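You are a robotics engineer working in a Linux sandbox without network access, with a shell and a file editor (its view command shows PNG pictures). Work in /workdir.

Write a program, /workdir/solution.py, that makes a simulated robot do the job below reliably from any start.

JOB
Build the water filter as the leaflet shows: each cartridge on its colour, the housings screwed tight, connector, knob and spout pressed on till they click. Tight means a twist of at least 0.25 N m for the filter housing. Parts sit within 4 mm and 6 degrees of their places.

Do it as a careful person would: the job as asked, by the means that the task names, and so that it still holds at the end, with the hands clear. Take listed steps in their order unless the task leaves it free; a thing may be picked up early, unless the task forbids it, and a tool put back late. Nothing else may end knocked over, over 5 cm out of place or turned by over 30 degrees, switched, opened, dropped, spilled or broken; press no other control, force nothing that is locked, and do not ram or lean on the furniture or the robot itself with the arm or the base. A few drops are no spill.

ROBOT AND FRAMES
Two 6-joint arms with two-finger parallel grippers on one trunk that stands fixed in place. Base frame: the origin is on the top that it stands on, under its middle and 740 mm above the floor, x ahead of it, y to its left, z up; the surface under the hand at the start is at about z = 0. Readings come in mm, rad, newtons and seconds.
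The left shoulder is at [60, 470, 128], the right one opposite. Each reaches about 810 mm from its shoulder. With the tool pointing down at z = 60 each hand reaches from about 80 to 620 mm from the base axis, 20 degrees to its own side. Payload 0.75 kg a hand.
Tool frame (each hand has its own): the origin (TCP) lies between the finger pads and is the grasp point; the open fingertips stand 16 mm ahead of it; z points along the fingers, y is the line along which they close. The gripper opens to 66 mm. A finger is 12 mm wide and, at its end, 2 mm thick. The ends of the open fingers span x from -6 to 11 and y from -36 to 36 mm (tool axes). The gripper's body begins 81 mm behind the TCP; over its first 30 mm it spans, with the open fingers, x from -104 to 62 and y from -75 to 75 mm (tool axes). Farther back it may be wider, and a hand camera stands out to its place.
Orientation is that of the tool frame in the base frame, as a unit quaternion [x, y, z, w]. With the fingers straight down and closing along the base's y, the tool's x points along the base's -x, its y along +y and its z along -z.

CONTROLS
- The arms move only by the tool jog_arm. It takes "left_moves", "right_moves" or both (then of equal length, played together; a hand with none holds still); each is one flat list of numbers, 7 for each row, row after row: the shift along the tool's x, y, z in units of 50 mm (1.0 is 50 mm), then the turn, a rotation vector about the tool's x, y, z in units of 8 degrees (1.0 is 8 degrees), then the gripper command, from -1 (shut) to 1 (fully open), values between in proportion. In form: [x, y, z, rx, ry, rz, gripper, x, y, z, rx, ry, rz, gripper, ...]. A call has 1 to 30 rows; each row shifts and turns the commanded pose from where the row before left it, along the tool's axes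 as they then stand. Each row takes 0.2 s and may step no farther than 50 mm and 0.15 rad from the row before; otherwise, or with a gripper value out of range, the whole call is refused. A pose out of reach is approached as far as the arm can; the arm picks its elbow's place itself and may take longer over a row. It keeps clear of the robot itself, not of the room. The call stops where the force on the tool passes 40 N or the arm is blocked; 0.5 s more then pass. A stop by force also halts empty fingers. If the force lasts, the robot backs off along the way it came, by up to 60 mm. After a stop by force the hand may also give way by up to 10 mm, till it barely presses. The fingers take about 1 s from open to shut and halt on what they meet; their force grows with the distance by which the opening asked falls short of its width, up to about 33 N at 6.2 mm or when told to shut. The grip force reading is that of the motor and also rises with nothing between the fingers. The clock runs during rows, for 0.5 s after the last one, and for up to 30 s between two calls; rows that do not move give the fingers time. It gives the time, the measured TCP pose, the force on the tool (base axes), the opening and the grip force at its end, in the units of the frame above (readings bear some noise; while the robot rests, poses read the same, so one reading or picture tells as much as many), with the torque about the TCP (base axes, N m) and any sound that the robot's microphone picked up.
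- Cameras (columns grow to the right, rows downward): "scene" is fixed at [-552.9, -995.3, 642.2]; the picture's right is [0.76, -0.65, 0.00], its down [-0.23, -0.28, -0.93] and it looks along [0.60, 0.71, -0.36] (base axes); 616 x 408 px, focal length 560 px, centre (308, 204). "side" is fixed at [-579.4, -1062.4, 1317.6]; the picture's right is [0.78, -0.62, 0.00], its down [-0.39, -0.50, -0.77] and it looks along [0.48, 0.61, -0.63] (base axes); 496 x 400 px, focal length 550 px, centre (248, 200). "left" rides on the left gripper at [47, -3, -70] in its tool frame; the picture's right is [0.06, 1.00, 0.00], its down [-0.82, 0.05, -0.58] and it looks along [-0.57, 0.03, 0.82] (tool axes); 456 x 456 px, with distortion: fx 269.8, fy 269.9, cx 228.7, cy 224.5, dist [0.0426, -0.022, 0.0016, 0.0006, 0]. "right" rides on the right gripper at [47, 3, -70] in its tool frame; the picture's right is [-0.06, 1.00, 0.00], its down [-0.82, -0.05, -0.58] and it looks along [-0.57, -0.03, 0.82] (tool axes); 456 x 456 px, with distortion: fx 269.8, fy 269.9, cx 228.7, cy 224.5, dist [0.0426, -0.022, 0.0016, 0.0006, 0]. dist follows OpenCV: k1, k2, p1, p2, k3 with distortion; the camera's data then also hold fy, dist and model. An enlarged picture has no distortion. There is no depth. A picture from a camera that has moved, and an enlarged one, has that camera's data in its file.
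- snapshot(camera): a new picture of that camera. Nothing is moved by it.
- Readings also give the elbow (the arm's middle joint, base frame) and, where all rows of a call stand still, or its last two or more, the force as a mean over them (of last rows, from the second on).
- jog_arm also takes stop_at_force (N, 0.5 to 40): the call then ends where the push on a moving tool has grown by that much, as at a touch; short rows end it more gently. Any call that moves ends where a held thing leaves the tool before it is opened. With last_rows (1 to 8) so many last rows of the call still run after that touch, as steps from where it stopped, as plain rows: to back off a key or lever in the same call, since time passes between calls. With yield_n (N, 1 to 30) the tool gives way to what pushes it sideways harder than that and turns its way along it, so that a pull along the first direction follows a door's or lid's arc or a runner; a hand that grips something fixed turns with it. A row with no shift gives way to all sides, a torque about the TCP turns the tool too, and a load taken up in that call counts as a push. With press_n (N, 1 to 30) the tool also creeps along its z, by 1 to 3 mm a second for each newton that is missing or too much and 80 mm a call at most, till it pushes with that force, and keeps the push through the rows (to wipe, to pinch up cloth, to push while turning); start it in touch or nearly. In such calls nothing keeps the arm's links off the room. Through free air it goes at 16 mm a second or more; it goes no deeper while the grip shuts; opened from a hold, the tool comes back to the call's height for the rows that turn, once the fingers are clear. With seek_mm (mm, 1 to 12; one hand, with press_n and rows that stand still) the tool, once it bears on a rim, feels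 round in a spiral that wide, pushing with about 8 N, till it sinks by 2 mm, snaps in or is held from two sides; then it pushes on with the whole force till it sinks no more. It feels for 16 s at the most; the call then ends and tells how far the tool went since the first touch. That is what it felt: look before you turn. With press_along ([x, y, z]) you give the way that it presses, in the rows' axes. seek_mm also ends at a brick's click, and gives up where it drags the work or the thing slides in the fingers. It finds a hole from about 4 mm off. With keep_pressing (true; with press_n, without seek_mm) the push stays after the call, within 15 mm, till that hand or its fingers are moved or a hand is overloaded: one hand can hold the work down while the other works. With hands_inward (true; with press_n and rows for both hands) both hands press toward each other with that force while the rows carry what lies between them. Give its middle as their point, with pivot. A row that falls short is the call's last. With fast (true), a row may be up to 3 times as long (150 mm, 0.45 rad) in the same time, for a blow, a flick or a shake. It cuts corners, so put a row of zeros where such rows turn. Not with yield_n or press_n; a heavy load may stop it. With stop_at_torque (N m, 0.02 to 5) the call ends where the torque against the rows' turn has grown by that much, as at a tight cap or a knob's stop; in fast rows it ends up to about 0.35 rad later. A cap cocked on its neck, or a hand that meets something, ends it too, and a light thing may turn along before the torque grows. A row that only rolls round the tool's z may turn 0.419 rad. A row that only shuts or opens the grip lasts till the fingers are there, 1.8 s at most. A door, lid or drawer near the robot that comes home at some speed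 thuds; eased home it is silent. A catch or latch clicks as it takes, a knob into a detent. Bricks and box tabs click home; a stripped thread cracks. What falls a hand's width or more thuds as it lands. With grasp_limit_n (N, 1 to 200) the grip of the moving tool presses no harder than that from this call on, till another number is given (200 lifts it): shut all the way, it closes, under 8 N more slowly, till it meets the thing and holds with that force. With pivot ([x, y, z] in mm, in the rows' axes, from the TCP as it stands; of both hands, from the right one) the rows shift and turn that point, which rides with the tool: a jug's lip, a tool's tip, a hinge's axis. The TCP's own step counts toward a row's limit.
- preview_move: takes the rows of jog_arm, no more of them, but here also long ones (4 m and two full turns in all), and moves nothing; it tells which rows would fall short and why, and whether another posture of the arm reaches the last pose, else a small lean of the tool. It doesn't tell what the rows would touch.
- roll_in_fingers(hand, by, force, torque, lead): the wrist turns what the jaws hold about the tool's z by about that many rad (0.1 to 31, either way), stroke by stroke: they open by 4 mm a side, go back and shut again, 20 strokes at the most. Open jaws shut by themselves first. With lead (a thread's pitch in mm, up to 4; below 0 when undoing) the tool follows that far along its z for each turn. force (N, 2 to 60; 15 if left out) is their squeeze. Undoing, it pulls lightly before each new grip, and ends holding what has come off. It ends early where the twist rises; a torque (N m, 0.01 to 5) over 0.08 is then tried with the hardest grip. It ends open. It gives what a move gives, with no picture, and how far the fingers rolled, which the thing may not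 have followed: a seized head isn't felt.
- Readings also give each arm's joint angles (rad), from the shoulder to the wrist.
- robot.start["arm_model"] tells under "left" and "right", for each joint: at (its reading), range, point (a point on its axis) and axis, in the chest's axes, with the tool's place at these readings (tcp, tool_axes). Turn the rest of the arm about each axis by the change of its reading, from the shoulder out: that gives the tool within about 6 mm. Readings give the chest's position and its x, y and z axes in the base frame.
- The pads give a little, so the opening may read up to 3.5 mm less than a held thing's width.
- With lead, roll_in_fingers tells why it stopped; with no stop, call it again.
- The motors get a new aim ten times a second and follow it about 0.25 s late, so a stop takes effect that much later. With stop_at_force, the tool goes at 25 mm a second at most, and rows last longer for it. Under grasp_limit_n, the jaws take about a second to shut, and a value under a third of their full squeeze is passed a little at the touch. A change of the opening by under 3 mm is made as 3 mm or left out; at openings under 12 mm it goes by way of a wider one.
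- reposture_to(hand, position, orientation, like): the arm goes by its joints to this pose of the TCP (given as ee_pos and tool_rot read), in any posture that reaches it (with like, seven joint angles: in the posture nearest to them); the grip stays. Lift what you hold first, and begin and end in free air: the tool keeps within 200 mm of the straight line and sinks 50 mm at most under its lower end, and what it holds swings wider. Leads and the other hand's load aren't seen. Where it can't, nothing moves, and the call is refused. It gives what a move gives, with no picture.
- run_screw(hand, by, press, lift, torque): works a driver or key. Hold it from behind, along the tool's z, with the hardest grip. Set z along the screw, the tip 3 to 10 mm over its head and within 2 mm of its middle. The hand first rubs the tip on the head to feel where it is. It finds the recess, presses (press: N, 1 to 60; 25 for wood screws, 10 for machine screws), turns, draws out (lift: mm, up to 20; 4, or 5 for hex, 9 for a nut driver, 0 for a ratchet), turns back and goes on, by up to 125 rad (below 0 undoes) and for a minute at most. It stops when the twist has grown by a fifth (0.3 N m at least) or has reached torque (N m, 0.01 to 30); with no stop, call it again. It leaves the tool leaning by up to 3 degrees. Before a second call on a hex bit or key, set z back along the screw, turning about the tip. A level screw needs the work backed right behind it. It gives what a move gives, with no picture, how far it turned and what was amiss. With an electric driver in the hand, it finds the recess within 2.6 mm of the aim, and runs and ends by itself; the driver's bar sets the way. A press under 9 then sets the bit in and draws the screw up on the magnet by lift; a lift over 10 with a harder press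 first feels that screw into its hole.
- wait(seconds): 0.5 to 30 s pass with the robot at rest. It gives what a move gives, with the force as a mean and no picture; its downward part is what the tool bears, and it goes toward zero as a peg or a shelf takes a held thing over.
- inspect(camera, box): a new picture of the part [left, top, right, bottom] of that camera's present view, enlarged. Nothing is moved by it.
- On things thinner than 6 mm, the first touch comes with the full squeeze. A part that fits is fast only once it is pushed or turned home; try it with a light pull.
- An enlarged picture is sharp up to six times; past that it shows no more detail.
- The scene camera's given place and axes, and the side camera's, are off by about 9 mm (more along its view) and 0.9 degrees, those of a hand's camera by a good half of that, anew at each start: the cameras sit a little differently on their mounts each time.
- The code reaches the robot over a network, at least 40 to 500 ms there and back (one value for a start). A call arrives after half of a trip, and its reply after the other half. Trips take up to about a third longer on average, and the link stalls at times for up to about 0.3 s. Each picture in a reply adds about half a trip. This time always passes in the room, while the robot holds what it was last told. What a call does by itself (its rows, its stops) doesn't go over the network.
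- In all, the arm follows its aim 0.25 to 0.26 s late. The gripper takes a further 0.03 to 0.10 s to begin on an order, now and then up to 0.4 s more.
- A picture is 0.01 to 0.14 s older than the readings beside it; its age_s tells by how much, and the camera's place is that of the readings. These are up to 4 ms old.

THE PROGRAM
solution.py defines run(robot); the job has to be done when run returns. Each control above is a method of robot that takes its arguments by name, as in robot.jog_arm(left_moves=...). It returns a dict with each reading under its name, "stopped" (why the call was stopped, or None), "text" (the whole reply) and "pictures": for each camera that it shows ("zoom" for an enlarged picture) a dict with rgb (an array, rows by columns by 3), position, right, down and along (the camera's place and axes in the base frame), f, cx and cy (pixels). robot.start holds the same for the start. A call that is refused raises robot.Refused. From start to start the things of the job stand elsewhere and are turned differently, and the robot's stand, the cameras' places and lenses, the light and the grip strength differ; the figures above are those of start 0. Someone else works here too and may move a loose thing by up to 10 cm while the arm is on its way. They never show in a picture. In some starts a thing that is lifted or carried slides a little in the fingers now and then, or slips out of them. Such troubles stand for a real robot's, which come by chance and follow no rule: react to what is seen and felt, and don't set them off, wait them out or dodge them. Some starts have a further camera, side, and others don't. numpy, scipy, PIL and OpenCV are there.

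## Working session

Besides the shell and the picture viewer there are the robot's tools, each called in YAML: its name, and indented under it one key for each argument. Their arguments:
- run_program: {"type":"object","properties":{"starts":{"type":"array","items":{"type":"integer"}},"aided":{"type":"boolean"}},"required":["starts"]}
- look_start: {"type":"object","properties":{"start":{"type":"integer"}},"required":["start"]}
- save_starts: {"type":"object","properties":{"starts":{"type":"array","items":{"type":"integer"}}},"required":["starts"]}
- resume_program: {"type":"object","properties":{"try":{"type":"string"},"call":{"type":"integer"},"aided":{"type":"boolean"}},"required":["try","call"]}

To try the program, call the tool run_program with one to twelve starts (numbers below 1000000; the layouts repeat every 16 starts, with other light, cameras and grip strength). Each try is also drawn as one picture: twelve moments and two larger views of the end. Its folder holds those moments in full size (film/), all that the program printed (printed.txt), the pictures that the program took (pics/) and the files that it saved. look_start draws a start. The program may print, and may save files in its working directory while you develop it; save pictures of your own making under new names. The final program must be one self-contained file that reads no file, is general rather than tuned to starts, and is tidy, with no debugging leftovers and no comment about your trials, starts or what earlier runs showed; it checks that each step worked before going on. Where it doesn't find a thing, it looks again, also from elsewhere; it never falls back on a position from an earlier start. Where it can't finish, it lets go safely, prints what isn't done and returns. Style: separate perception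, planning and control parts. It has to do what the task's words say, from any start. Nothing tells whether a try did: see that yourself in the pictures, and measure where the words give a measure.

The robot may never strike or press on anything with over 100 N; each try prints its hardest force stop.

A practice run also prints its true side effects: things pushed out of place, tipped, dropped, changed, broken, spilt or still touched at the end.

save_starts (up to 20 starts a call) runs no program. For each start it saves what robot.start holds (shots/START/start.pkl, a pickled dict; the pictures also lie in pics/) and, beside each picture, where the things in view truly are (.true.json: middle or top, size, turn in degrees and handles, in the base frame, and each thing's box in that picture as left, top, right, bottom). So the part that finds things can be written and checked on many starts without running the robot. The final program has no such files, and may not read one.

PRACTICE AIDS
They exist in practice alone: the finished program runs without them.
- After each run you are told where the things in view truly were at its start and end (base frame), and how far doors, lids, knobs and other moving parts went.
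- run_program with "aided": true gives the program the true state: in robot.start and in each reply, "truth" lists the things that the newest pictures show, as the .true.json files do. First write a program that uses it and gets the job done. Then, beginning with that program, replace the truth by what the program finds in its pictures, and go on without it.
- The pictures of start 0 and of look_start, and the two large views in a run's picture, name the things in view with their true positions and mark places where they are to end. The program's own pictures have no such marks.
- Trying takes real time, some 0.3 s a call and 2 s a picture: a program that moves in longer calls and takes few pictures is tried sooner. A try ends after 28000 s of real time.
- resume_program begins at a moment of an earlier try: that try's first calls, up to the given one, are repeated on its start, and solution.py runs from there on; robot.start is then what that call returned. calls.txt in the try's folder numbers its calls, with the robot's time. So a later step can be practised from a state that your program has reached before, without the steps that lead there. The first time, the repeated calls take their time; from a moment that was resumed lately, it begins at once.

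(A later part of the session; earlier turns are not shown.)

```bash
cd /workdir; cat src/a_geometry.py src/b_robot_model.py src/c_part_models.py
```

```text
"""Builds the water filter: rings, cartridges, housings, knob, connector and spout.

Lengths are in mm, angles in rad, poses are 4 x 4 matrices in the base frame.
The file has five parts: geometry, models, perception, planning and control.
"""
import functools
import itertools
from dataclasses import dataclass, field, replace

import cv2
import numpy as np
from scipy.linalg import block_diag
from scipy.optimize import least_squares
from scipy.spatial.transform import Rotation

# ======================================================================
# Geometry
# ======================================================================

UP = np.array([0.0, 0.0, 1.0])
DEG = np.pi / 180


class Trouble(Exception):
    """A step did not work out; it may be tried anew."""


def unit(v):
    return v / np.maximum(np.linalg.norm(v, axis=-1, keepdims=True), 1e-12)


def turn(vector):
    return Rotation.from_rotvec(vector).as_matrix()


def turn_vector(matrix):
    return Rotation.from_matrix(matrix).as_rotvec()


def about(axis, angle):
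    """Poses that turn by the angles about the x (0), y (1) or z (2) axis."""
    angle = np.asarray(angle, float)
    out = np.broadcast_to(np.eye(4), angle.shape + (4, 4)).copy()
    i, j = (axis + 1) % 3, (axis + 2) % 3
    out[..., i, i] = out[..., j, j] = np.cos(angle)
    out[..., j, i] = np.sin(angle)
    out[..., i, j] = -np.sin(angle)
    return out


def pose(rotation, position):
    out = np.eye(4)
    out[:3, :3], out[:3, 3] = rotation, position
    return out


def shift(x=0.0, y=0.0, z=0.0):
    return pose(np.eye(3), (x, y, z))


def flat(x, y, yaw, z=0.0):
    return shift(x, y, z) @ about(2, yaw)


def inverse(poses):
    return np.linalg.inv(poses)


def carry(poses, points):
    """The points, given in the frames of the poses, in the outer frame."""
    moved = np.asarray(points, float) @ np.swapaxes(poses[..., :3, :3], -1, -2)
    return moved + (poses[..., None, :3, 3] if np.ndim(points) > 1 else poses[..., :3, 3])


def heading(frame):
    return np.arctan2(frame[1, 0], frame[0, 0])


def wrap(angle):
    return (angle + np.pi) % (2 * np.pi) - np.pi


def angle_between(a, b):
    return np.arccos(np.clip(np.sum(a * b, axis=-1), -1, 1))


def swing(a, b):
    """The smallest rotation that takes the direction a to the direction b."""
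    return turn(unit(np.cross(a, b)) * angle_between(a, b))


def difference(a, b):
    """Shift and turn, in outer axes, that lead from pose b to pose a."""
    return np.r_[a[:3, 3] - b[:3, 3], turn_vector(a[:3, :3] @ b[:3, :3].T)]


def nudged(frame, step):
    return pose(turn(step[3:]) @ frame[:3, :3], frame[:3, 3] + step[:3])


def circle(radius, z, count=12, start=0.0, end=2 * np.pi):
    a = start + (end - start) * (np.arange(count) + 0.5) / count
    return np.c_[radius * np.cos(a), radius * np.sin(a), np.full(count, z)]


def lattice(xs, ys, zs):
    return np.array(list(itertools.product(*map(np.atleast_1d, (xs, ys, zs)))), float)


@dataclass(frozen=True, eq=False)
class Solid:
    """A box, or a cylinder along z with an optional bore."""
    frame: np.ndarray
    half: np.ndarray
    colour: tuple
    radius: float = 1e4
    bore: float = 0.0
    rims: bool = True

    @property
    def is_round(self):
        return self.radius < 1e3


def tube(radius, low, high, colour, bore=0.0, at=(0, 0), rims=True):
    half = np.array([radius, radius, (high - low) / 2])
    return Solid(shift(*at, (low + high) / 2), half, colour, radius, bore, rims)


def cone(radii, low, high, colour):
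    """A cone with these radii at its ends, as a pile of thin tubes."""
    levels = np.linspace(low, high, 4)
    return [tube(radius, a, b, colour, rims=False) for radius, a, b in zip(np.linspace(*radii, 7)[1::2], levels, levels[1:])]


def block(low, high, colour):
    low, high = np.array(low, float), np.array(high, float)
    return Solid(shift(*(low + high) / 2), (high - low) / 2, colour)


def rod(radius, a, b, colour):
    a, b = np.array(a, float), np.array(b, float)
    half = np.array([radius, radius, np.linalg.norm(b - a) / 2])
    return Solid(pose(swing(UP, unit(b - a)), (a + b) / 2), half, colour, radius, rims=False)


def placed(solids, frame):
    return [replace(s, frame=frame @ s.frame) for s in solids]


def cast(solids, rays):
    """Distance to, and number of, the first solid along rays from the origin (-1: none)."""
    frames = np.array([s.frame for s in solids])
    half = np.array([s.half for s in solids])[:, None]
    radii = np.array([[s.radius, s.bore] for s in solids])
    o = -np.einsum("mj,mjk->mk", frames[:, :3, 3], frames[:, :3, :3])[:, None]
    d = rays @ frames[:, :3, :3]
    d = np.where(np.abs(d) < 1e-9, 1e-9, d)
    middle, width = -o / d, half / np.abs(d)
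    enter, leave = (middle - width).max(2), (middle + width).min(2)
    slope = d[..., 0] ** 2 + d[..., 1] ** 2
    nearest = -(o[..., 0] * d[..., 0] + o[..., 1] * d[..., 1]) / slope
    miss = (o[..., 0] ** 2 + o[..., 1] ** 2) / slope - nearest ** 2
    outer = np.sqrt(np.maximum(radii[:, :1] ** 2 / slope - miss, 0))
    inner = np.sqrt(np.maximum(radii[:, 1:] ** 2 / slope - miss, 0))
    enter, leave = np.maximum(enter, nearest - outer), np.minimum(leave, nearest + outer)
    enter = np.where((np.abs(enter - nearest) < inner) & (radii[:, 1:] > 0), nearest + inner, enter)
    enter = np.where((enter < leave) & (enter > 0), enter, np.inf)
    first = enter.argmin(0)
    distance = enter[first, np.arange(len(rays))]
    return distance, np.where(np.isfinite(distance), first, -1)


def distance_to(solids, points, limit=60.0):
    """Signed distance from the points to the nearest solid, cut off at the limit."""
    flat_points = points.reshape(-1, 3)
    best = np.full(len(flat_points), limit)
    if not len(flat_points):
        return best.reshape(points.shape[:-1])
    low, high = flat_points.min(0), flat_points.max(0)
    for s in solids:
        centre = s.frame[:3, 3]
        reach = np.abs(s.frame[:3, :3]) @ s.half + limit
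        if np.any(centre + reach < low) or np.any(centre - reach > high):
            continue
        local = (flat_points - centre) @ s.frame[:3, :3]
        over = np.abs(local) - s.half
        if s.is_round:
            radial = np.hypot(local[:, 0], local[:, 1])
            over[:, 0] = np.maximum(radial - s.radius, s.bore - radial if s.bore else -1e3)
            over[:, 1] = -1e3
        outside = np.maximum(over, 0)
        deepest = np.maximum(np.maximum(over[:, 0], over[:, 1]), over[:, 2])
        best = np.minimum(best, np.sqrt(np.einsum("ij,ij->i", outside, outside)) + np.minimum(deepest, 0))
    return best.reshape(points.shape[:-1])


# ======================================================================
# Models: the arms
# ======================================================================

UPPER_ARM, ELBOW_BEND = np.hypot(300, 59.55), np.arctan2(59.55, 300)
FOREARM, HAND_LENGTH = 300.0, 199.7
# The ranges that are used keep the elbow and the wrist from getting straight.
JOINT_LOW = np.array([-2.1, -1.815, 0.38, -3.05, 0.1, -3.05])
JOINT_HIGH = np.array([2.1, 1.222, 3.0, 3.05, 2.199, 3.05])
SHOULDERS = {"left": np.array([60.0, 470.0, 128.0]), "right": np.array([60.0, -470.0, 128.0])}
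JOINT_SIGNS = {"left": np.array([-1, 1, 1, -1, 1, -1.0]), "right": np.ones(6)}
FULL_OPENING = 66.0
FINGERTIP = 17.0
PADS = np.array([3.0, 0.0, 8.0])


class Linkage:
    """Kinematics of one arm, and how its true pose departs from the one that the motors read.

    `errors` holds six joint offsets, six joint compliances under the arm's own weight, the
    shift and turn of the hand camera on its mount, and those of the whole arm on the table.
    """
    EXPECTED = np.r_[np.zeros(6), np.array([0, 0, -0.05, 0.35, 0.4, 0]) * DEG, np.zeros(12)]
    SPREAD = np.r_[np.array([3, 0.7, 0.7, 4, 2, 3, 0.01, 0.04, 0.1, 0.2, 0.2, 0.01]) * DEG,
                   [5.0] * 3, [0.5 * DEG] * 3, 2.5, 2.5, 1.5, 0.25 * DEG, 0.25 * DEG, 0.01 * DEG]

    def __init__(self, side, mount):
        self.shoulder = SHOULDERS[side]
        self.mount = mount
        self.errors = self.EXPECTED.copy()
        self.calibrated = False

    def links(self, q):
        """Frames at the shoulder, elbow, wrist (before and after its pitch) and tool."""
        base = shift(*self.shoulder) @ about(2, q[..., 0])
        elbow = base @ about(1, q[..., 1] + ELBOW_BEND) @ shift(z=UPPER_ARM) @ about(1, q[..., 2] - ELBOW_BEND)
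        forearm = elbow @ shift(z=FOREARM) @ about(2, q[..., 3])
        wrist = forearm @ about(1, q[..., 4])
        return base, elbow, forearm, wrist, wrist @ about(2, q[..., 5]) @ shift(z=HAND_LENGTH)

    def forward(self, q):
        return self.links(q)[-1]

    def reach(self, wrists):
        """The first three joint angles that put the wrist at these places; NaN where none do."""
        w = wrists - self.shoulder
        c = ((w ** 2).sum(-1) - UPPER_ARM ** 2 - FOREARM ** 2) / (2 * UPPER_ARM * FOREARM)
        bend = np.arccos(np.where(np.abs(c) > 1, np.nan, c))
        lean = np.arctan2(np.hypot(w[..., 0], w[..., 1]), w[..., 2])
        lean = lean - np.arctan2(FOREARM * np.sin(bend), UPPER_ARM + FOREARM * np.cos(bend))
        return np.stack([np.arctan2(w[..., 1], w[..., 0]), lean - ELBOW_BEND, bend + ELBOW_BEND], -1)

    def solve(self, tools):
        q = self.reach(tools[..., :3, 3] - tools[..., :3, 2] * HAND_LENGTH)
        r = about(1, -q[..., 1] - q[..., 2]) @ about(2, -q[..., 0]) @ tools
        wrist = [np.arctan2(r[..., 1, 2], r[..., 0, 2]), np.arccos(np.clip(r[..., 2, 2], -1, 1)),
                 np.arctan2(r[..., 2, 1], -r[..., 2, 0])]
        return np.concatenate([q, np.stack(wrist, -1)], -1)

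    def weight_torques(self, q):
        base, elbow, forearm, wrist, tool = self.links(q)
        s, e, w = base[..., :3, 3], elbow[..., :3, 3], wrist[..., :3, 3]
        masses = [(1, (s + e) / 2), (2, (e + w) / 2), (5, carry(tool, [-5, 0, -110]))]
        joints = [(s, base[..., :3, 2]), (s, base[..., :3, 1]), (e, elbow[..., :3, 1]),
                  (w, forearm[..., :3, 2]), (w, wrist[..., :3, 1]), (w, wrist[..., :3, 2])]
        weight = -0.00785 * UP
        return np.stack([sum((np.cross(c - point, weight) * axis).sum(-1) for last, c in masses if last >= j)
                         for j, (point, axis) in enumerate(joints)], -1)

    def true_joints(self, read):
        return read + self.errors[:6] + self.errors[6:12] * self.weight_torques(read)

    def read_joints(self, true):
        return true - (self.true_joints(true - self.errors[:6]) - (true - self.errors[:6]))

    def footing(self):
        return nudged(shift(*self.shoulder), self.errors[18:]) @ shift(*-self.shoulder)

    def true_tool(self, read):
        """Where the tool truly is when the motors read these joint angles."""
        return self.footing() @ self.forward(self.true_joints(read))

    def readings_for(self, tools):
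        """The joint angles to be read when the tool truly has these poses."""
        return self.read_joints(self.solve(inverse(self.footing()) @ tools))

    def camera_mount(self):
        return nudged(self.mount, self.errors[12:18])


def joint_margin(q):
    """How far the joints are from their limits (negative: beyond them or out of reach)."""
    return np.nan_to_num(np.minimum(q - JOINT_LOW, JOINT_HIGH - q).min(-1), nan=-1.0)


# Cross-sections of a finger: z, its span in x, and its inner and outer face beyond half the opening.
FINGER_SECTIONS = np.array([[FINGERTIP, -1, 10, 0, 2], [0, -6, 14, 0, 9.5], [-20, -14, 19, 1.5, 18],
                            [-40, -24, 28, 3, 26], [-56, -24, 28, 4, 26]])


def finger_corners(opening, side, sections=FINGER_SECTIONS):
    return np.vstack([lattice([x0, x1], side * (opening / 2 + np.array([y0, y1])), z) for z, x0, x1, y0, y1 in sections])


def finger_points(opening):
    """Points on the surface of both fingers."""
    sections = np.array([[np.interp(-z, -FINGER_SECTIONS[:, 0], column) for column in FINGER_SECTIONS.T]
                         for z in (FINGERTIP, 9, 0, -12, -26, -40, -56)])
    corners = [finger_corners(opening, side, sections) for side in (1, -1)]
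    backs = [lattice((x0 + x1) / 2, np.array([1, -1]) * (opening / 2 + y1), z) for z, x0, x1, _, y1 in sections[3:]]
    return np.vstack(corners + backs)


# The hand behind its fingers, as balls (x, y, z, radius): rail, camera, motor, bracket and wrist.
HAND_BALLS = np.array([[x, y, -81, 14] for x in (-9, 9) for y in np.linspace(-65, 65, 7)]
                      + [[51, 0, -79, 15], [30, 0, -82, 8], [-10, 0, -112, 33], [-52, 0, -120, 20]]
                      + [[x, y, z, 20] for x, z in ((-97, -108), (-76, -118)) for y in (-8, 8)]
                      + [[-5, 6, -150, 42], [0, 0, -195, 38]], float)


def hand_balls(opening):
    fingers = finger_points(opening)
    return np.vstack([np.c_[fingers, np.zeros(len(fingers))], HAND_BALLS])

# ======================================================================
# Models: the things on the table
# ======================================================================

WHITE, TABLE, BLACK, GLASS = (190, 190, 190), (105, 105, 105), (28, 28, 28), (112, 122, 132)
GREEN, YELLOW, BLUE = (45, 125, 55), (175, 130, 15), (25, 65, 150)
RED, WOOD, PAPER = (165, 55, 35), (145, 108, 60), (165, 160, 140)
# These look lighter or darker than what is behind them, as the light falls.
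CHROME, IVORY = CHANGEFUL = (150, 150, 150), (190, 190, 188)
ANY_COLOUR = (np.nan,) * 3


@dataclass(frozen=True, eq=False)
class Rest:
    """A way to lie on the table, and the height at which the thing then is widest."""
    pose: np.ndarray
    level: float
    has_heading: bool = True
    is_on_table: bool = True


@dataclass(frozen=True, eq=False)
class Grip:
    """A pose of the tool in a part's frame, and how much it is to be avoided."""
    tool: np.ndarray
    width: float
    cost: float


@dataclass(frozen=True, eq=False)
class Kind:
    """A kind of thing. Parts have their axis along z, and the end that goes in first at the origin."""
    name: str
    shape: list
    hull: list
    rests: list
    grips: list = ()
    is_round: bool = True

    @property
    def middle(self):
        return np.mean([s.frame[:3, 3] for s in self.hull], 0)

    @property
    def size(self):
        return 2 * max(np.linalg.norm(s.frame[:3, 3] - self.middle) + np.hypot(s.half[:2].max(), s.half[2])
                       for s in self.hull)


def standing(level, z=0.0, has_heading=False):
    return Rest(shift(z=z), level, has_heading, z == 0)


def lying(radius, length):
    return Rest(shift(z=radius) @ about(1, np.pi / 2) @ shift(z=-length / 2), radius)


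def upside_down(length, level):
    return Rest(shift(z=length) @ about(1, np.pi), level, False)


def grips(point, pad, width, costs, flip_cost=0.0, azimuth=0.0):
    """Grips that put the point between the pads, `pad` mm ahead of the TCP.

    `costs` lists the slopes (deg) at which the fingers point down the part's axis. The camera is
    on the lower side of the hand, or on the upper side in the flipped grips.
    """
    return [Grip(about(2, azimuth * DEG) @ shift(*point) @ about(1, (90 + slope) * DEG) @ about(2, flip)
                 @ shift(-3, 0, -pad), width, cost + extra)
            for slope, cost in costs.items() for flip, extra in ((0, 0), (np.pi, flip_cost))
            if extra is not None and not (flip and slope == 90)]


SLAB_TOP, COLLAR_TOP = 34.1, 50.1
COLLARS = {YELLOW: (-105, 0), BLACK: (-20, 0), BLUE: (65, 0)}
INLET, OUTLET, VALVE = (-167, 0), (162, 22), (135, -24)


def base_shape():
    solids = [block([-188.5, -48.5, 2], [188.5, 48.5, 32.2], WHITE), block([-186, -46, 2], [186, 46, SLAB_TOP], WHITE)]
    for z in (7.2, SLAB_TOP - 5.7):
        corners = lattice([-184.3, 184.3], [-44.3, 44.3], z)[[0, 1, 3, 2]]
        solids += [rod(5.7, corners[k], corners[k - 1], WHITE) for k in range(4)]
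    for colour, at in COLLARS.items():
        shaded = tuple(np.array(colour) * 0.3 + 40)
        solids += [tube(23, SLAB_TOP, COLLAR_TOP, WHITE, 19.6, at), tube(6, SLAB_TOP, 55.7, colour, 0, at),
                   tube(19.7, SLAB_TOP, COLLAR_TOP - 0.02, shaded, 19.59, at, rims=False),
                   tube(19.6, SLAB_TOP, SLAB_TOP + 0.5, shaded, 0, at, rims=False),
                   block([at[0] - 33, -50.3, 8], [at[0] + 33, -48, 26.5], colour)]
    return solids + [tube(10.9, SLAB_TOP, 49.8, GREEN, 6.2, INLET), tube(6.2, SLAB_TOP, 49, GREEN, 0, INLET, rims=False),
                     tube(5.3, SLAB_TOP, 49.01, BLACK, 0, INLET),
                     tube(10.8, SLAB_TOP, 53, CHROME, 0, OUTLET), tube(5.4, SLAB_TOP, 53.01, CHROME, 0, OUTLET),
                     tube(9.8, SLAB_TOP, 39.8, BLACK, 0, VALVE), tube(4.1, 39.8, 52.3, CHROME, 0, VALVE)]


def spout_shape():
    bend = [(34 * (1 - np.cos(a)), 0, 120 + 34 * np.sin(a)) for a in np.linspace(0, 163 * DEG, 9)]
    line = [(0, 0, 43)] + bend
    return [tube(5, 0, 17, CHROME), tube(9, 17, 43, CHROME)] + [rod(5, a, b, CHROME) for a, b in zip(line, line[1:])]


def cartridge(name, colour):
    shape = [tube(18, 0, 6.5, WHITE), tube(17.8, 6.5, 89.8, colour), tube(18, 89.8, 95.3, WHITE, 6.9),
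             tube(6.9, 89.8, 90.3, BLACK, rims=False)]
    costs = {90: 0, 75: 0.2, 60: 0.5, 45: 0.9, 30: 1.5}
    return Kind(name, shape, [tube(18, 0, 95.3, colour)], [standing(94), lying(18, 95.3)],
                grips((0, 0, 76), 8, 36, costs, 1.5))


BASE = Kind("filter base", base_shape(),
            [block([-190, -50, 0], [190, 50, SLAB_TOP], WHITE)]
            + [tube(r, SLAB_TOP, z, WHITE, 0, at) for r, z, at in [(11, 50, INLET), (11, 53, OUTLET), (10, 52, VALVE)]
               + [(23, COLLAR_TOP, at) for at in COLLARS.values()] + [(6, 56, at) for at in COLLARS.values()]],
            [standing(40, has_heading=True)], is_round=False)

RING_SHAPE = [tube(29.6, 0.05, 4.8, RED, 24.2)]
RING = Kind("sealing ring", RING_SHAPE, RING_SHAPE, [standing(4), standing(18, z=14)],
            [grip for wall in (26.85, -26.85) for pad, extra in ((12, 0), (15.6, 2)) for grip in
             grips((0, wall, 2.5), pad, 5.3, {90: extra, 75: extra + 0.5, 60: extra + 1.2, 45: extra + 2.5}, 1.5)])

CARTRIDGES = {YELLOW: cartridge("sediment cartridge", YELLOW), BLACK: cartridge("carbon cartridge", BLACK),
              BLUE: cartridge("mineral cartridge", BLUE)}

HOUSING_SHAPE = [tube(28.7, 0, 12.2, WHITE, 27), tube(27, 12.2, 82.2, GLASS, rims=False), tube(28.1, 82.2, 100, WHITE),
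                 tube(26.2, 100, 102, WHITE)]
HOUSING = Kind("filter housing", HOUSING_SHAPE, [tube(28.5, 0, 102, WHITE)],
               [lying(28.3, 102), standing(100), upside_down(102, 100)],
               grips((0, 0, 66), 3, 54, {60: 0.8, 50: 0.3, 40: 0}, 1.2)
               + grips((0, 0, 66), 3, 54, {30: 0, 20: 0.2, 10: 0.5, 0: 0.8, -45: 1})
               + grips((0, 0, 90), 3, 56, {90: 0, 75: 0.3}))
SCREWING_GRIP = Grip(shift(z=91) @ about(1, np.pi), 56, 0)
THREAD_PITCH, THREAD_LENGTH = 3.0, 6 * np.pi

KNOB = Kind("flow knob", [tube(14.3, 0, 18.7, BLACK)], [tube(14.3, 0, 21, BLACK)], [standing(12), lying(14.3, 21)],
            grips((0, 0, 12), 8, 28, {90: 0, 75: 0.4, 60: 1, 45: 2}, 1.0))

CONNECTOR_SHAPE = [tube(4.1, 0, 0.8, IVORY), tube(5, 0.8, 14, IVORY), tube(9.4, 14, 30, GREEN), tube(7.5, 30, 32, GREEN),
                   tube(4.6, 32, 37, IVORY), *cone((5.8, 4.6), 37, 43, IVORY), *cone((5.8, 4.1), 43, 49.5, IVORY),
                   tube(4.0, 49.5, 50, IVORY)]
CONNECTOR = Kind("hose connector", CONNECTOR_SHAPE,
                 [tube(5, 0, 14, WHITE), tube(9.4, 14, 32, GREEN), tube(5, 32, 50, WHITE)], [lying(9.4, 50)],
                 grips((0, 0, 23), 11, 19, {90: 0, 75: 0.1, 60: 0.6, 50: 0.2, 40: 0, 30: 0.2, 20: 0.8, 0: 0})
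                 + [Grip(shift(z=25) @ about(1, np.pi / 2) @ about(2, side * np.pi / 2) @ shift(-4, 0, -11), 50, 1.5)
                    for side in (1, -1)])

SPOUT = Kind("filter spout", spout_shape(), spout_shape(),
             [Rest(shift(-20, side * -80, 9) @ about(0, side * -91.8 * DEG), 7) for side in (1, -1)],
             grips((0, 0, 126), 3, 10, {90: 0, 75: 0.3, 105: 0.4, 60: 0.8}, None)
             + [grip for azimuth in (90, -90, 60, -60, 120, -120, 30, -30) for grip in
                grips((0, 0, 72), 11, 10, {45: 1.5, 30: 1.5, 15: 2}, 0.0, azimuth)], is_round=False)

BOARD_SHAPE = [block([-35, -125, 0], [35, 125, 5], WOOD)] + [block([x - 2, -125, 5], [x + 2, 125, 14], WOOD)
                                                             for x in (-12, 12)]
BOARD = Kind("ribbed board", BOARD_SHAPE, BOARD_SHAPE, [standing(8, has_heading=True)], is_round=False)

HOLDER_HULL = [block([-35, -75, 0], [35, 75, 25], WOOD)]
HOLDER = Kind("spout holder", HOLDER_HULL + [tube(5.5, 24, 25.01, BLACK, at=(0, -40))], HOLDER_HULL,
              [standing(24, has_heading=True)], is_round=False)
SPOUT_IN_HOLDER = shift(0, 45, 4)

LEAFLET_SHAPE = placed([block([-210, 0, 0], [210, 2, 297], PAPER)], about(0, -28 * DEG))
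LEAFLET = Kind("leaflet", LEAFLET_SHAPE, LEAFLET_SHAPE + [block([-210, 0.54 * z, 0], [210, 192, z], PAPER)
                                                          for z in (65, 130, 195, 262)], [], is_round=False)
# What a leaning leaflet covers of the table, as seen from the front.
LEAFLET_FOOT = Kind("foot of a leaflet", [block([-210, 0, 0], [210, 90, 1], PAPER)],
                    [block([-210, 0, 0], [210, 25, 1], PAPER)], [standing(0, has_heading=True)], is_round=False)


@dataclass(frozen=True, eq=False)
class Step:
    """Where a part goes on the base, and how hard it is pushed there (N).

    The heights are the part's when it is home, when it is let go, when it meets the mouth of its
    seat and when it is clear of all that stands there.
    """
    kind: Kind
    at: tuple
    home: float
    let_go: float
    mouth: float
    clear: float
    push: float = 7.0
    clicks: bool = False
    yaw: float = 0.0

    def pose(self, height):
        return flat(*self.at, self.yaw, height)


# The leaflet's order. The middle collar comes first, while there is most room beside it.
COLOURS = (BLACK, YELLOW, BLUE)
STEPS = ([Step(RING, COLLARS[colour], SLAB_TOP, 54.2, 56.0, 56.0) for colour in COLOURS]
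         + [Step(CARTRIDGES[colour], COLLARS[colour], SLAB_TOP, SLAB_TOP, 55.7, 55.7, 9) for colour in COLOURS]
         + [Step(HOUSING, COLLARS[colour], 39.0, 48.0, COLLAR_TOP, 129.5) for colour in COLOURS]
         + [Step(KNOB, VALVE, 40.0, 40.0, 52.3, 52.3, 32, True), Step(CONNECTOR, INLET, 36.0, 36.0, 50.0, 50.0, 32, True),
            Step(SPOUT, OUTLET, 36.0, 36.0, 53.0, 53.0, 24, True, -90 * DEG)])

# The pole between the arms, and what the arms stand on.
FURNITURE = [tube(48, 0, 60, BLACK), tube(40, 60, 135, BLACK), rod(24, (0, 0, 100), (-160, 0, 570), BLACK)] + [
    tube(radius, low, high, BLACK, at=shoulder[:2])
    for shoulder in SHOULDERS.values() for radius, low, high in ((110, 0, 25), (80, 25, 90), (55, 90, 170))]
```

```bash
cd /workdir; cat src/g_planning.py
```

```text
# ======================================================================
# Planning
# ======================================================================

STANDOFF, LIFT, HOVER = 85.0, 45.0, 25.0
AZIMUTHS = about(2, np.arange(24) * 15 * DEG)


def surface_balls(solids):
    """Balls (x, y, z, radius) that fill out round solids."""
    balls = []
    for s in solids:
        radius = min(s.radius, s.half[2], 9.0)
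        for z in np.linspace(-1, 1, 2 + int(s.half[2] / 10)) * (s.half[2] - radius):
            centres = circle(s.radius - radius, z, 1 + int((s.radius - radius) / 2))
            balls.append(np.c_[carry(s.frame, centres), np.full(len(centres), radius)])
    return np.vstack(balls)


def clearances(linkage, joints, balls, obstacles):
    """How far the forearm, and the balls that ride with the tool, stay from the obstacles and the table."""
    _, elbow, forearm, _, tool = (linkage.footing() @ link for link in linkage.links(linkage.true_joints(joints)))
    along = np.linspace(0.15, 1, 6)[:, None]
    arm = elbow[..., None, :3, 3] * (1 - along) + forearm[..., None, :3, 3] * along
    centres = np.concatenate([carry(tool, balls[:, :3]), arm], -2)
    radii = np.r_[balls[:, 3], np.full(len(along), 36.0)]
    return (distance_to(obstacles, centres, 85.0) - radii).min(-1), (centres[..., 2] - radii).min(-1)


def arm_hull(linkage, joints):
    """Solids around a whole arm, for the other one to keep off."""
    _, elbow, forearm, _, tool = linkage.links(linkage.true_joints(joints))
    return [rod(55, linkage.shoulder, elbow[:3, 3], BLACK), rod(45, elbow[:3, 3], forearm[:3, 3], BLACK),
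            *placed([block([-112, -76, -230], [62, 76, -65], BLACK), block([-25, -60, -65], [28, 60, 17], BLACK)], tool)]


def posture_costs(linkage, tools, way, balls, obstacles, least=1.0):
    """Cost of moving straight between each tool pose and that pose shifted by `way`; infinite if it can't be done."""
    path = np.repeat(tools[:, None], 4, 1)
    path[..., :3, 3] += np.array([0, 0.15, 0.5, 1])[:, None] * np.broadcast_to(way, (len(tools), 3))[:, None]
    joints = linkage.readings_for(path)
    margin = joint_margin(joints).min(1)
    sweep = np.nan_to_num(np.abs(np.diff(joints, axis=1))).max((1, 2))
    costs = np.full(len(tools), np.inf)
    able = (margin > 0.07) & (sweep < 0.6)
    if able.any():
        gap, floor = (c.min(1) for c in clearances(linkage, joints[able], balls, obstacles))
        cost = 2 * (np.maximum(0.35 - margin[able], 0) / 0.28) ** 2 + sweep[able]
        cost += (np.abs(joints[able, 0]) @ [0, 0, 0, 0.2, 0, 0.08]) ** 2 + 0.15 * np.maximum(joints[able, 0, 4] - 1.6, 0)
        cost += 3 * (np.maximum(12 - gap, 0) / 10) ** 2 + 0.5 * np.maximum(30 - gap, 0) / 30
        costs[able] = np.where((gap > least) & (floor > 0.3), cost, np.inf)
    return costs


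def jaw_opening(grip):
    return min(FULL_OPENING, grip.width + 18)


def grip_costs(linkage, kind, part_poses, choices, obstacles, rise):
    """Cost of each grip (rows) on the part at each pose (columns).

    The open hand comes or goes along its fingers, and the part goes or comes straight up or down.
    """
    costs = []
    for grip in choices:
        balls = hand_balls(jaw_opening(grip))
        tools = part_poses @ grip.tool
        cost = posture_costs(linkage, tools, -STANDOFF * tools[:, :3, 2], balls, obstacles)
        able = np.isfinite(cost)
        cost[able] = (cost[able] + posture_costs(linkage, tools[able], rise * UP, balls, obstacles)) / 2
        costs.append(cost + 12 * np.abs(tools[:, 2, 1]))
    return np.array(costs)


@functools.cache
def fitting_grips(kind):
    """The grips at which the hand, on its way in, keeps off the part itself."""
    fitting = []
    for grip in kind.grips:
        balls = hand_balls(jaw_opening(grip))
        path = np.array([grip.tool @ shift(z=-back) for back in np.linspace(0, STANDOFF, 12)])
        gaps = distance_to(kind.hull, carry(path, balls[:, :3])) - balls[:, 3]
        if gaps.min() > 2 and gaps[:, balls[:, 3] > 0].min() > 6:
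            fitting.append(grip)
    return fitting


@dataclass
class Transfer:
    """How one arm takes a thing: the grip, turned about the part's axis, and where it is to be put."""
    cost: float
    thing: Thing = None
    linkage: Linkage = None
    grip: Grip = None
    turn: np.ndarray = None
    table_pose: np.ndarray = None


def turns_of(kind):
    return AZIMUTHS if kind.is_round else AZIMUTHS[:1]


def costs_at(linkages, kind, part_pose, obstacles, rise=LIFT):
    """Costs by arm, grip and turn about the part's axis."""
    return np.array([grip_costs(linkage, kind, part_pose @ turns_of(kind), fitting_grips(kind), obstacles, rise)
                     for linkage in linkages])


def best_transfer(linkages, thing, picks, places):
    """The cheapest way to take the thing, given the costs by arm, grip and turn at both ends."""
    choices = fitting_grips(thing.kind)
    totals = picks.min(2) + places.min(2) + [grip.cost for grip in choices]
    arm, grip = np.unravel_index(totals.argmin(), totals.shape)
    return Transfer(totals.min(), thing, linkages[arm], choices[grip], turns_of(thing.kind)[picks[arm, grip].argmin()])


def free_spots(thing, obstacles, count=22):
    """Places on the table with much room around them, well apart."""
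    spots = lattice(np.arange(110, 500, 15), np.arange(-440, 460, 15), 0)
    room = np.minimum(distance_to(obstacles, spots + 10 * UP, 130.0), distance_to(obstacles, spots + 110 * UP, 130.0))
    room -= 0.03 * np.linalg.norm(spots - [280, 0, 0], axis=1)
    chosen = []
    while len(chosen) < count and room.max() > 20:
        chosen.append(spots[room.argmax()])
        room[np.linalg.norm(spots - chosen[-1], axis=1) < 55] = 0
    return chosen


def table_costs(linkages, kind, part_poses, usable, obstacles):
    """Costs by arm, grip and pose of a part on the table, for the usable pairs of arm and grip."""
    costs = np.full((*usable.shape, len(part_poses)), np.inf)
    for arm, grip in np.argwhere(usable):
        costs[arm, grip] = grip_costs(linkages[arm], kind, part_poses, [fitting_grips(kind)[grip]], obstacles, LIFT)[0]
    return costs


def table_poses(thing, rest, obstacles):
    """Poses in that rest, by spot and heading, and what it costs that they are close to other things."""
    poses = np.array([shift(*spot) @ AZIMUTHS[::2] @ rest.pose for spot in free_spots(thing, obstacles)]).reshape(-1, 4, 4)
    room = distance_to(obstacles, carry(poses, surface_points(thing.kind.hull))).min(-1, initial=60)
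    return poses, np.where(room > 15, (60 - room) / 30, np.inf)


def staged_transfer(linkages, thing, picks, places, obstacles):
    """The cheapest way to put the thing down where one arm, with one grip, can take it to its goal."""
    best, kind = Transfer(np.inf), thing.kind
    grip_cost = np.array([grip.cost for grip in fitting_grips(kind)])
    first, second = picks.min(2) + grip_cost, places.min(2) + grip_cost
    for rest in kind.rests:
        if not rest.is_on_table or not np.isfinite(first).any() or not np.isfinite(second).any():
            continue
        poses, crowding = table_poses(thing, rest, obstacles)
        down, up = (table_costs(linkages, kind, poses, cost < cost.min() + 3, obstacles) for cost in (first, second))
        onward = (up + second[..., None]).min((0, 1))
        if not rest.has_heading:
            onward = onward.reshape(-1, 12).min(1).repeat(12)
        down = down + onward + crowding + 3 + rest.has_heading
        transfer = best_transfer(linkages, thing, picks, down)
        if transfer.cost < best.cost:
            arm, grip = linkages.index(transfer.linkage), fitting_grips(kind).index(transfer.grip)
            best = replace(transfer, table_pose=poses[down[arm, grip].argmin()])
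    return best


def stroke_of(step):
    return step.clear + HOVER - step.let_go


def sees_seat(linkage, step, grip, height):
    """Whether the camera has the mouth of the seat in view, with the part held at that height over it."""
    x, y, depth = carry(inverse(step.pose(height) @ grip.tool @ linkage.camera_mount()), (*step.at, step.mouth))
    return max(abs(x), abs(y)) < 0.76 * depth


def plan_step(linkages, scene, step, failures):
    """Which thing to take for the step and how: straight to the base, or else first to a better place.

    The transfers that have failed make their arm and grip dearer.
    """
    shunned = np.array([[[1.5 * sum(tried.linkage is linkage and tried.grip is grip for tried in failures)]
                         for grip in fitting_grips(step.kind)] for linkage in linkages])
    blind = [not sees_seat(linkages[0], step, grip, step.clear + 15) for grip in fitting_grips(step.kind)]
    options = []
    for thing in scene.of_kind(step.kind):
        obstacles = scene.obstacles(thing)
        places = costs_at(linkages, step.kind, scene.base.pose @ step.pose(step.let_go), obstacles, stroke_of(step))
        places[:, blind] = np.inf
        options.append((thing, costs_at(linkages, step.kind, thing.pose, obstacles) + shunned, places))
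    transfers = [best_transfer(linkages, *option) for option in options]
    if min(transfer.cost for transfer in transfers) > 4.5:
        transfers += [staged_transfer(linkages, *option, scene.obstacles(option[0])) for option in options]
    best = min(transfers, key=lambda transfer: transfer.cost)
    if not np.isfinite(best.cost):
        raise Trouble(f"no hand can take the {step.kind.name} to its place")
    return best


def raised(linkage, joints, height):
    """The posture with the tool lifted to the height, and drawn in where the arm is too short for that."""
    _, _, forearm, _, tool = linkage.links(joints)
    wrist = forearm[:3, 3] - linkage.shoulder + max(height - tool[2, 3], 0) * UP
    wrist[2] = min(wrist[2], 520)
    wrist[:2] *= min(1.0, np.sqrt(592 ** 2 - wrist[2] ** 2) / np.hypot(*wrist[:2]))
    out = np.r_[linkage.reach(wrist + linkage.shoulder), joints[3:]]
    out[4] -= (out[1:3].sum() - joints[1:3].sum()) * np.cos(joints[3])
    return np.clip(out, JOINT_LOW + 0.05, JOINT_HIGH - 0.05)


def between(linkage, waypoints, most_mm, most_turn):
    """Postures along the straight legs between the waypoints, spaced within the limits; without the first."""
    postures = []
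    for a, b in zip(waypoints, waypoints[1:]):
        fine = linkage.forward(np.linspace(a, b, 13))
        steps = np.array([difference(p, q) for p, q in zip(fine, fine[1:])])
        need = max(np.linalg.norm(steps[:, :3], axis=1).max() / most_mm,
                   np.linalg.norm(steps[:, 3:], axis=1).max() / most_turn)
        postures += list(np.linspace(a, b, int(12 * need) + 2)[1:])
    return np.array(postures)


def way_out(linkage, joints, gaps_at):
    """Postures that lead from a narrow place towards free air."""
    steps = np.c_[lattice(*[(0, -0.025, 0.025)] * 3), np.zeros((27, 3))]
    way = [joints]
    while len(way) < 9 and gaps_at(way[-1]) < 30:
        options = np.clip(way[-1] + steps, JOINT_LOW + 0.03, JOINT_HIGH - 0.03)
        way.append(options[gaps_at(options).argmax()])
    return way


def routes_between(linkage, first, last):
    """Ways from the first waypoints to the last ones: straight, at several heights, and with the arm drawn in."""
    start, goal, heights = first[-1], last[0], (0, 150, 210, 280, 350, 420)
    middles = [[]] + [[raised(linkage, start, a), raised(linkage, goal, b)]
                      for a, b in itertools.product(heights, heights) if 0 < a + b and abs(a - b) < 160]
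    drawn_in = [np.r_[q[0], -0.55, 1.6, 0, 1.9, q[5]] for q in (start, goal)]
    middles.append([raised(linkage, start, 300), *drawn_in, raised(linkage, goal, 300)])
    return [first + middle + last for middle in middles]


def plan_route(linkage, start, goal, balls, obstacles):
    """Waypoints from one posture to another, over whatever stands between."""
    def gaps_at(postures):
        return np.minimum(*clearances(linkage, postures, balls, obstacles))

    needed = min(12.0, gaps_at(np.array([start, goal])).min() - 2)
    for first, last in (([start], [goal]), (way_out(linkage, start, gaps_at), way_out(linkage, goal, gaps_at)[::-1])):
        best, least = None, np.inf
        for route in routes_between(linkage, first, last):
            postures = between(linkage, route, 18, 0.14)
            gaps = gaps_at(postures)
            cost = len(postures) + (np.maximum(45 - gaps, 0) ** 2).sum() / 60
            if gaps.min() > needed and cost < least:
                best, least = route, cost
            if best is route and gaps.min() > 40:
                break
        if best is not None:
            return best
    raise Trouble("there is no free way for the arm")


def viewpoints(linkage, target, distances, elevations, balls, obstacles, rolls=(0,)):
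    """Postures from which the camera sees the target past the fingers, with their costs and the camera's places."""
    bearing = np.arctan2(*(target - linkage.shoulder)[1::-1])
    options = np.array(list(itertools.product(distances, elevations, np.arange(-120, 121, 20), rolls)), float)
    distance, (elevation, azimuth, roll) = options[:, 0], options[:, 1:].T * DEG
    sights = shift(*target) @ about(2, bearing + azimuth) @ about(1, np.pi / 2 + elevation) @ about(2, roll)
    sights[:, :3, 3] -= distance[:, None] * sights[:, :3, 2]
    tools = sights @ about(1, 19 * DEG) @ shift(*-linkage.camera_mount()[:3, 3])
    costs = posture_costs(linkage, tools, np.zeros(3), balls, obstacles, least=30)
    able = np.isfinite(costs) & (tools[:, 2, 3] > 70)
    return linkage.readings_for(tools[able]), costs[able], sights[able, :3, 3]


def spread_out(postures, count):
    """So many of the postures, as unlike as can be, in an order that saves travel."""
    scaled = postures * [2.5, 2, 2, 1.2, 1.5, 0.8]
    chosen = [np.linalg.norm(scaled - scaled.mean(0), axis=1).argmin()]
    while len(chosen) < min(count, len(postures)):
        chosen.append(np.linalg.norm(scaled[:, None] - scaled[chosen], axis=2).min(1).argmax())
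    order = [chosen.pop(0)]
    while chosen:
        order.append(chosen.pop(np.linalg.norm(scaled[chosen] - scaled[order[-1]], axis=1).argmin()))
    return postures[order]


def overhead_posture(linkage, x, y, yaw, height, lean):
    """The fingers down at that place, which is given for the left arm and mirrored for the right."""
    side = np.sign(linkage.shoulder[1])
    return linkage.readings_for(flat(x, side * y, side * yaw * DEG, height) @ about(1, (180 + lean) * DEG))


def parking_posture(linkage):
    return overhead_posture(linkage, 243, 640, 43, 330, 0)


def survey_postures(linkage):
    """Postures from which an arm's camera covers its half of the table."""
    places = [(240, 350, 90), (360, 350, 60), (300, 450, 0), (360, 250, -90), (240, 150, -120)]
    return [overhead_posture(linkage, *place, 320, 10) for place in places]


def calibration_postures(linkage, target, distances, obstacles):
    postures, costs, _ = viewpoints(linkage, target, distances, (40, 55, 70, 85), hand_balls(FULL_OPENING), obstacles,
                                    (-35, 0, 35))
    cheapest = np.argsort(costs)[:max(20, len(costs) // 2)]
    return spread_out(postures[cheapest], 8) if len(cheapest) else []


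def looking_postures(linkage, target, distances, elevations, count, balls, obstacles, hiding):
    """So many easy postures with a free sight of the target, from different sides."""
    postures, costs, eyes = viewpoints(linkage, target, distances, elevations, balls, obstacles)
    if not len(postures):
        return []
    sights = unit(eyes - target)
    costs += 3 * (cast(placed(hiding, shift(*-target)), sights)[0] < min(distances))
    chosen = []
    for _ in range(min(count, len(postures))):
        chosen.append(costs.argmin())
        costs += 5 * np.maximum(1 - angle_between(sights, sights[chosen[-1]]) / (50 * DEG), 0)
    return postures[chosen]


def best_turn(linkage, load, part_pose, obstacles, rise):
    """The part's pose, turned about its axis so that the hand that holds it is best off."""
    poses = part_pose @ turns_of(load.kind)
    for grip in (replace(load.grip, tool=inverse(load.pose)), load.grip):
        costs = grip_costs(linkage, load.kind, poses, [grip], obstacles, rise)[0]
        if np.isfinite(costs.min()):
            return poses[costs.argmin()]
    raise Trouble(f"the hand can't put the {load.kind.name} there")


def highest_hover(linkage, tool, heights, balls, obstacles):
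    """The posture at the first of the heights over the tool pose from which it can be reached straight down."""
    for height in heights:
        if np.isfinite(posture_costs(linkage, shift(z=heights[-1])[None] @ tool, (height - heights[-1]) * UP, balls, obstacles))[0]:
            break
    return linkage.readings_for(shift(z=height) @ tool)


def plan_put_away(linkage, load, tool, obstacles):
    """A pose on the table for the held part; upright as it is held, if it can't be laid as it rests."""
    thing, grip = Thing(load.kind, tool @ load.pose), replace(load.grip, tool=inverse(load.pose))
    as_held = Rest(pose(thing.pose[:3, :3], (0, 0, 0)), 0)
    as_held.pose[2, 3] = -carry(as_held.pose, surface_points(load.kind.hull))[:, 2].min()
    for rests in ([rest for rest in load.kind.rests if rest.is_on_table], [as_held]):
        poses, crowding = map(np.concatenate, zip(*(table_poses(thing, rest, obstacles) for rest in rests)))
        costs = grip_costs(linkage, load.kind, poses, [grip], obstacles, LIFT)[0] + crowding
        if np.isfinite(costs).any():
            return poses[costs.argmin()]
    raise Trouble(f"there is no room to put the {load.kind.name} down")


def plan_screwing(linkages, housing, obstacles):
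    """The arm that has most room to turn the housing from above, and a pose for its tool."""
    tools = housing @ AZIMUTHS @ SCREWING_GRIP.tool
    options = []
    for linkage in linkages:
        costs = posture_costs(linkage, tools, 45 * UP, hand_balls(FULL_OPENING), obstacles)
        options.append((np.minimum(costs, 20).mean(), costs.min(), linkage, tools[costs.argmin()]))
    _, cost, linkage, tool = min(options, key=lambda option: option[0])
    if not np.isfinite(cost):
        raise Trouble("no hand can take the housing from above")
    return linkage, tool
```

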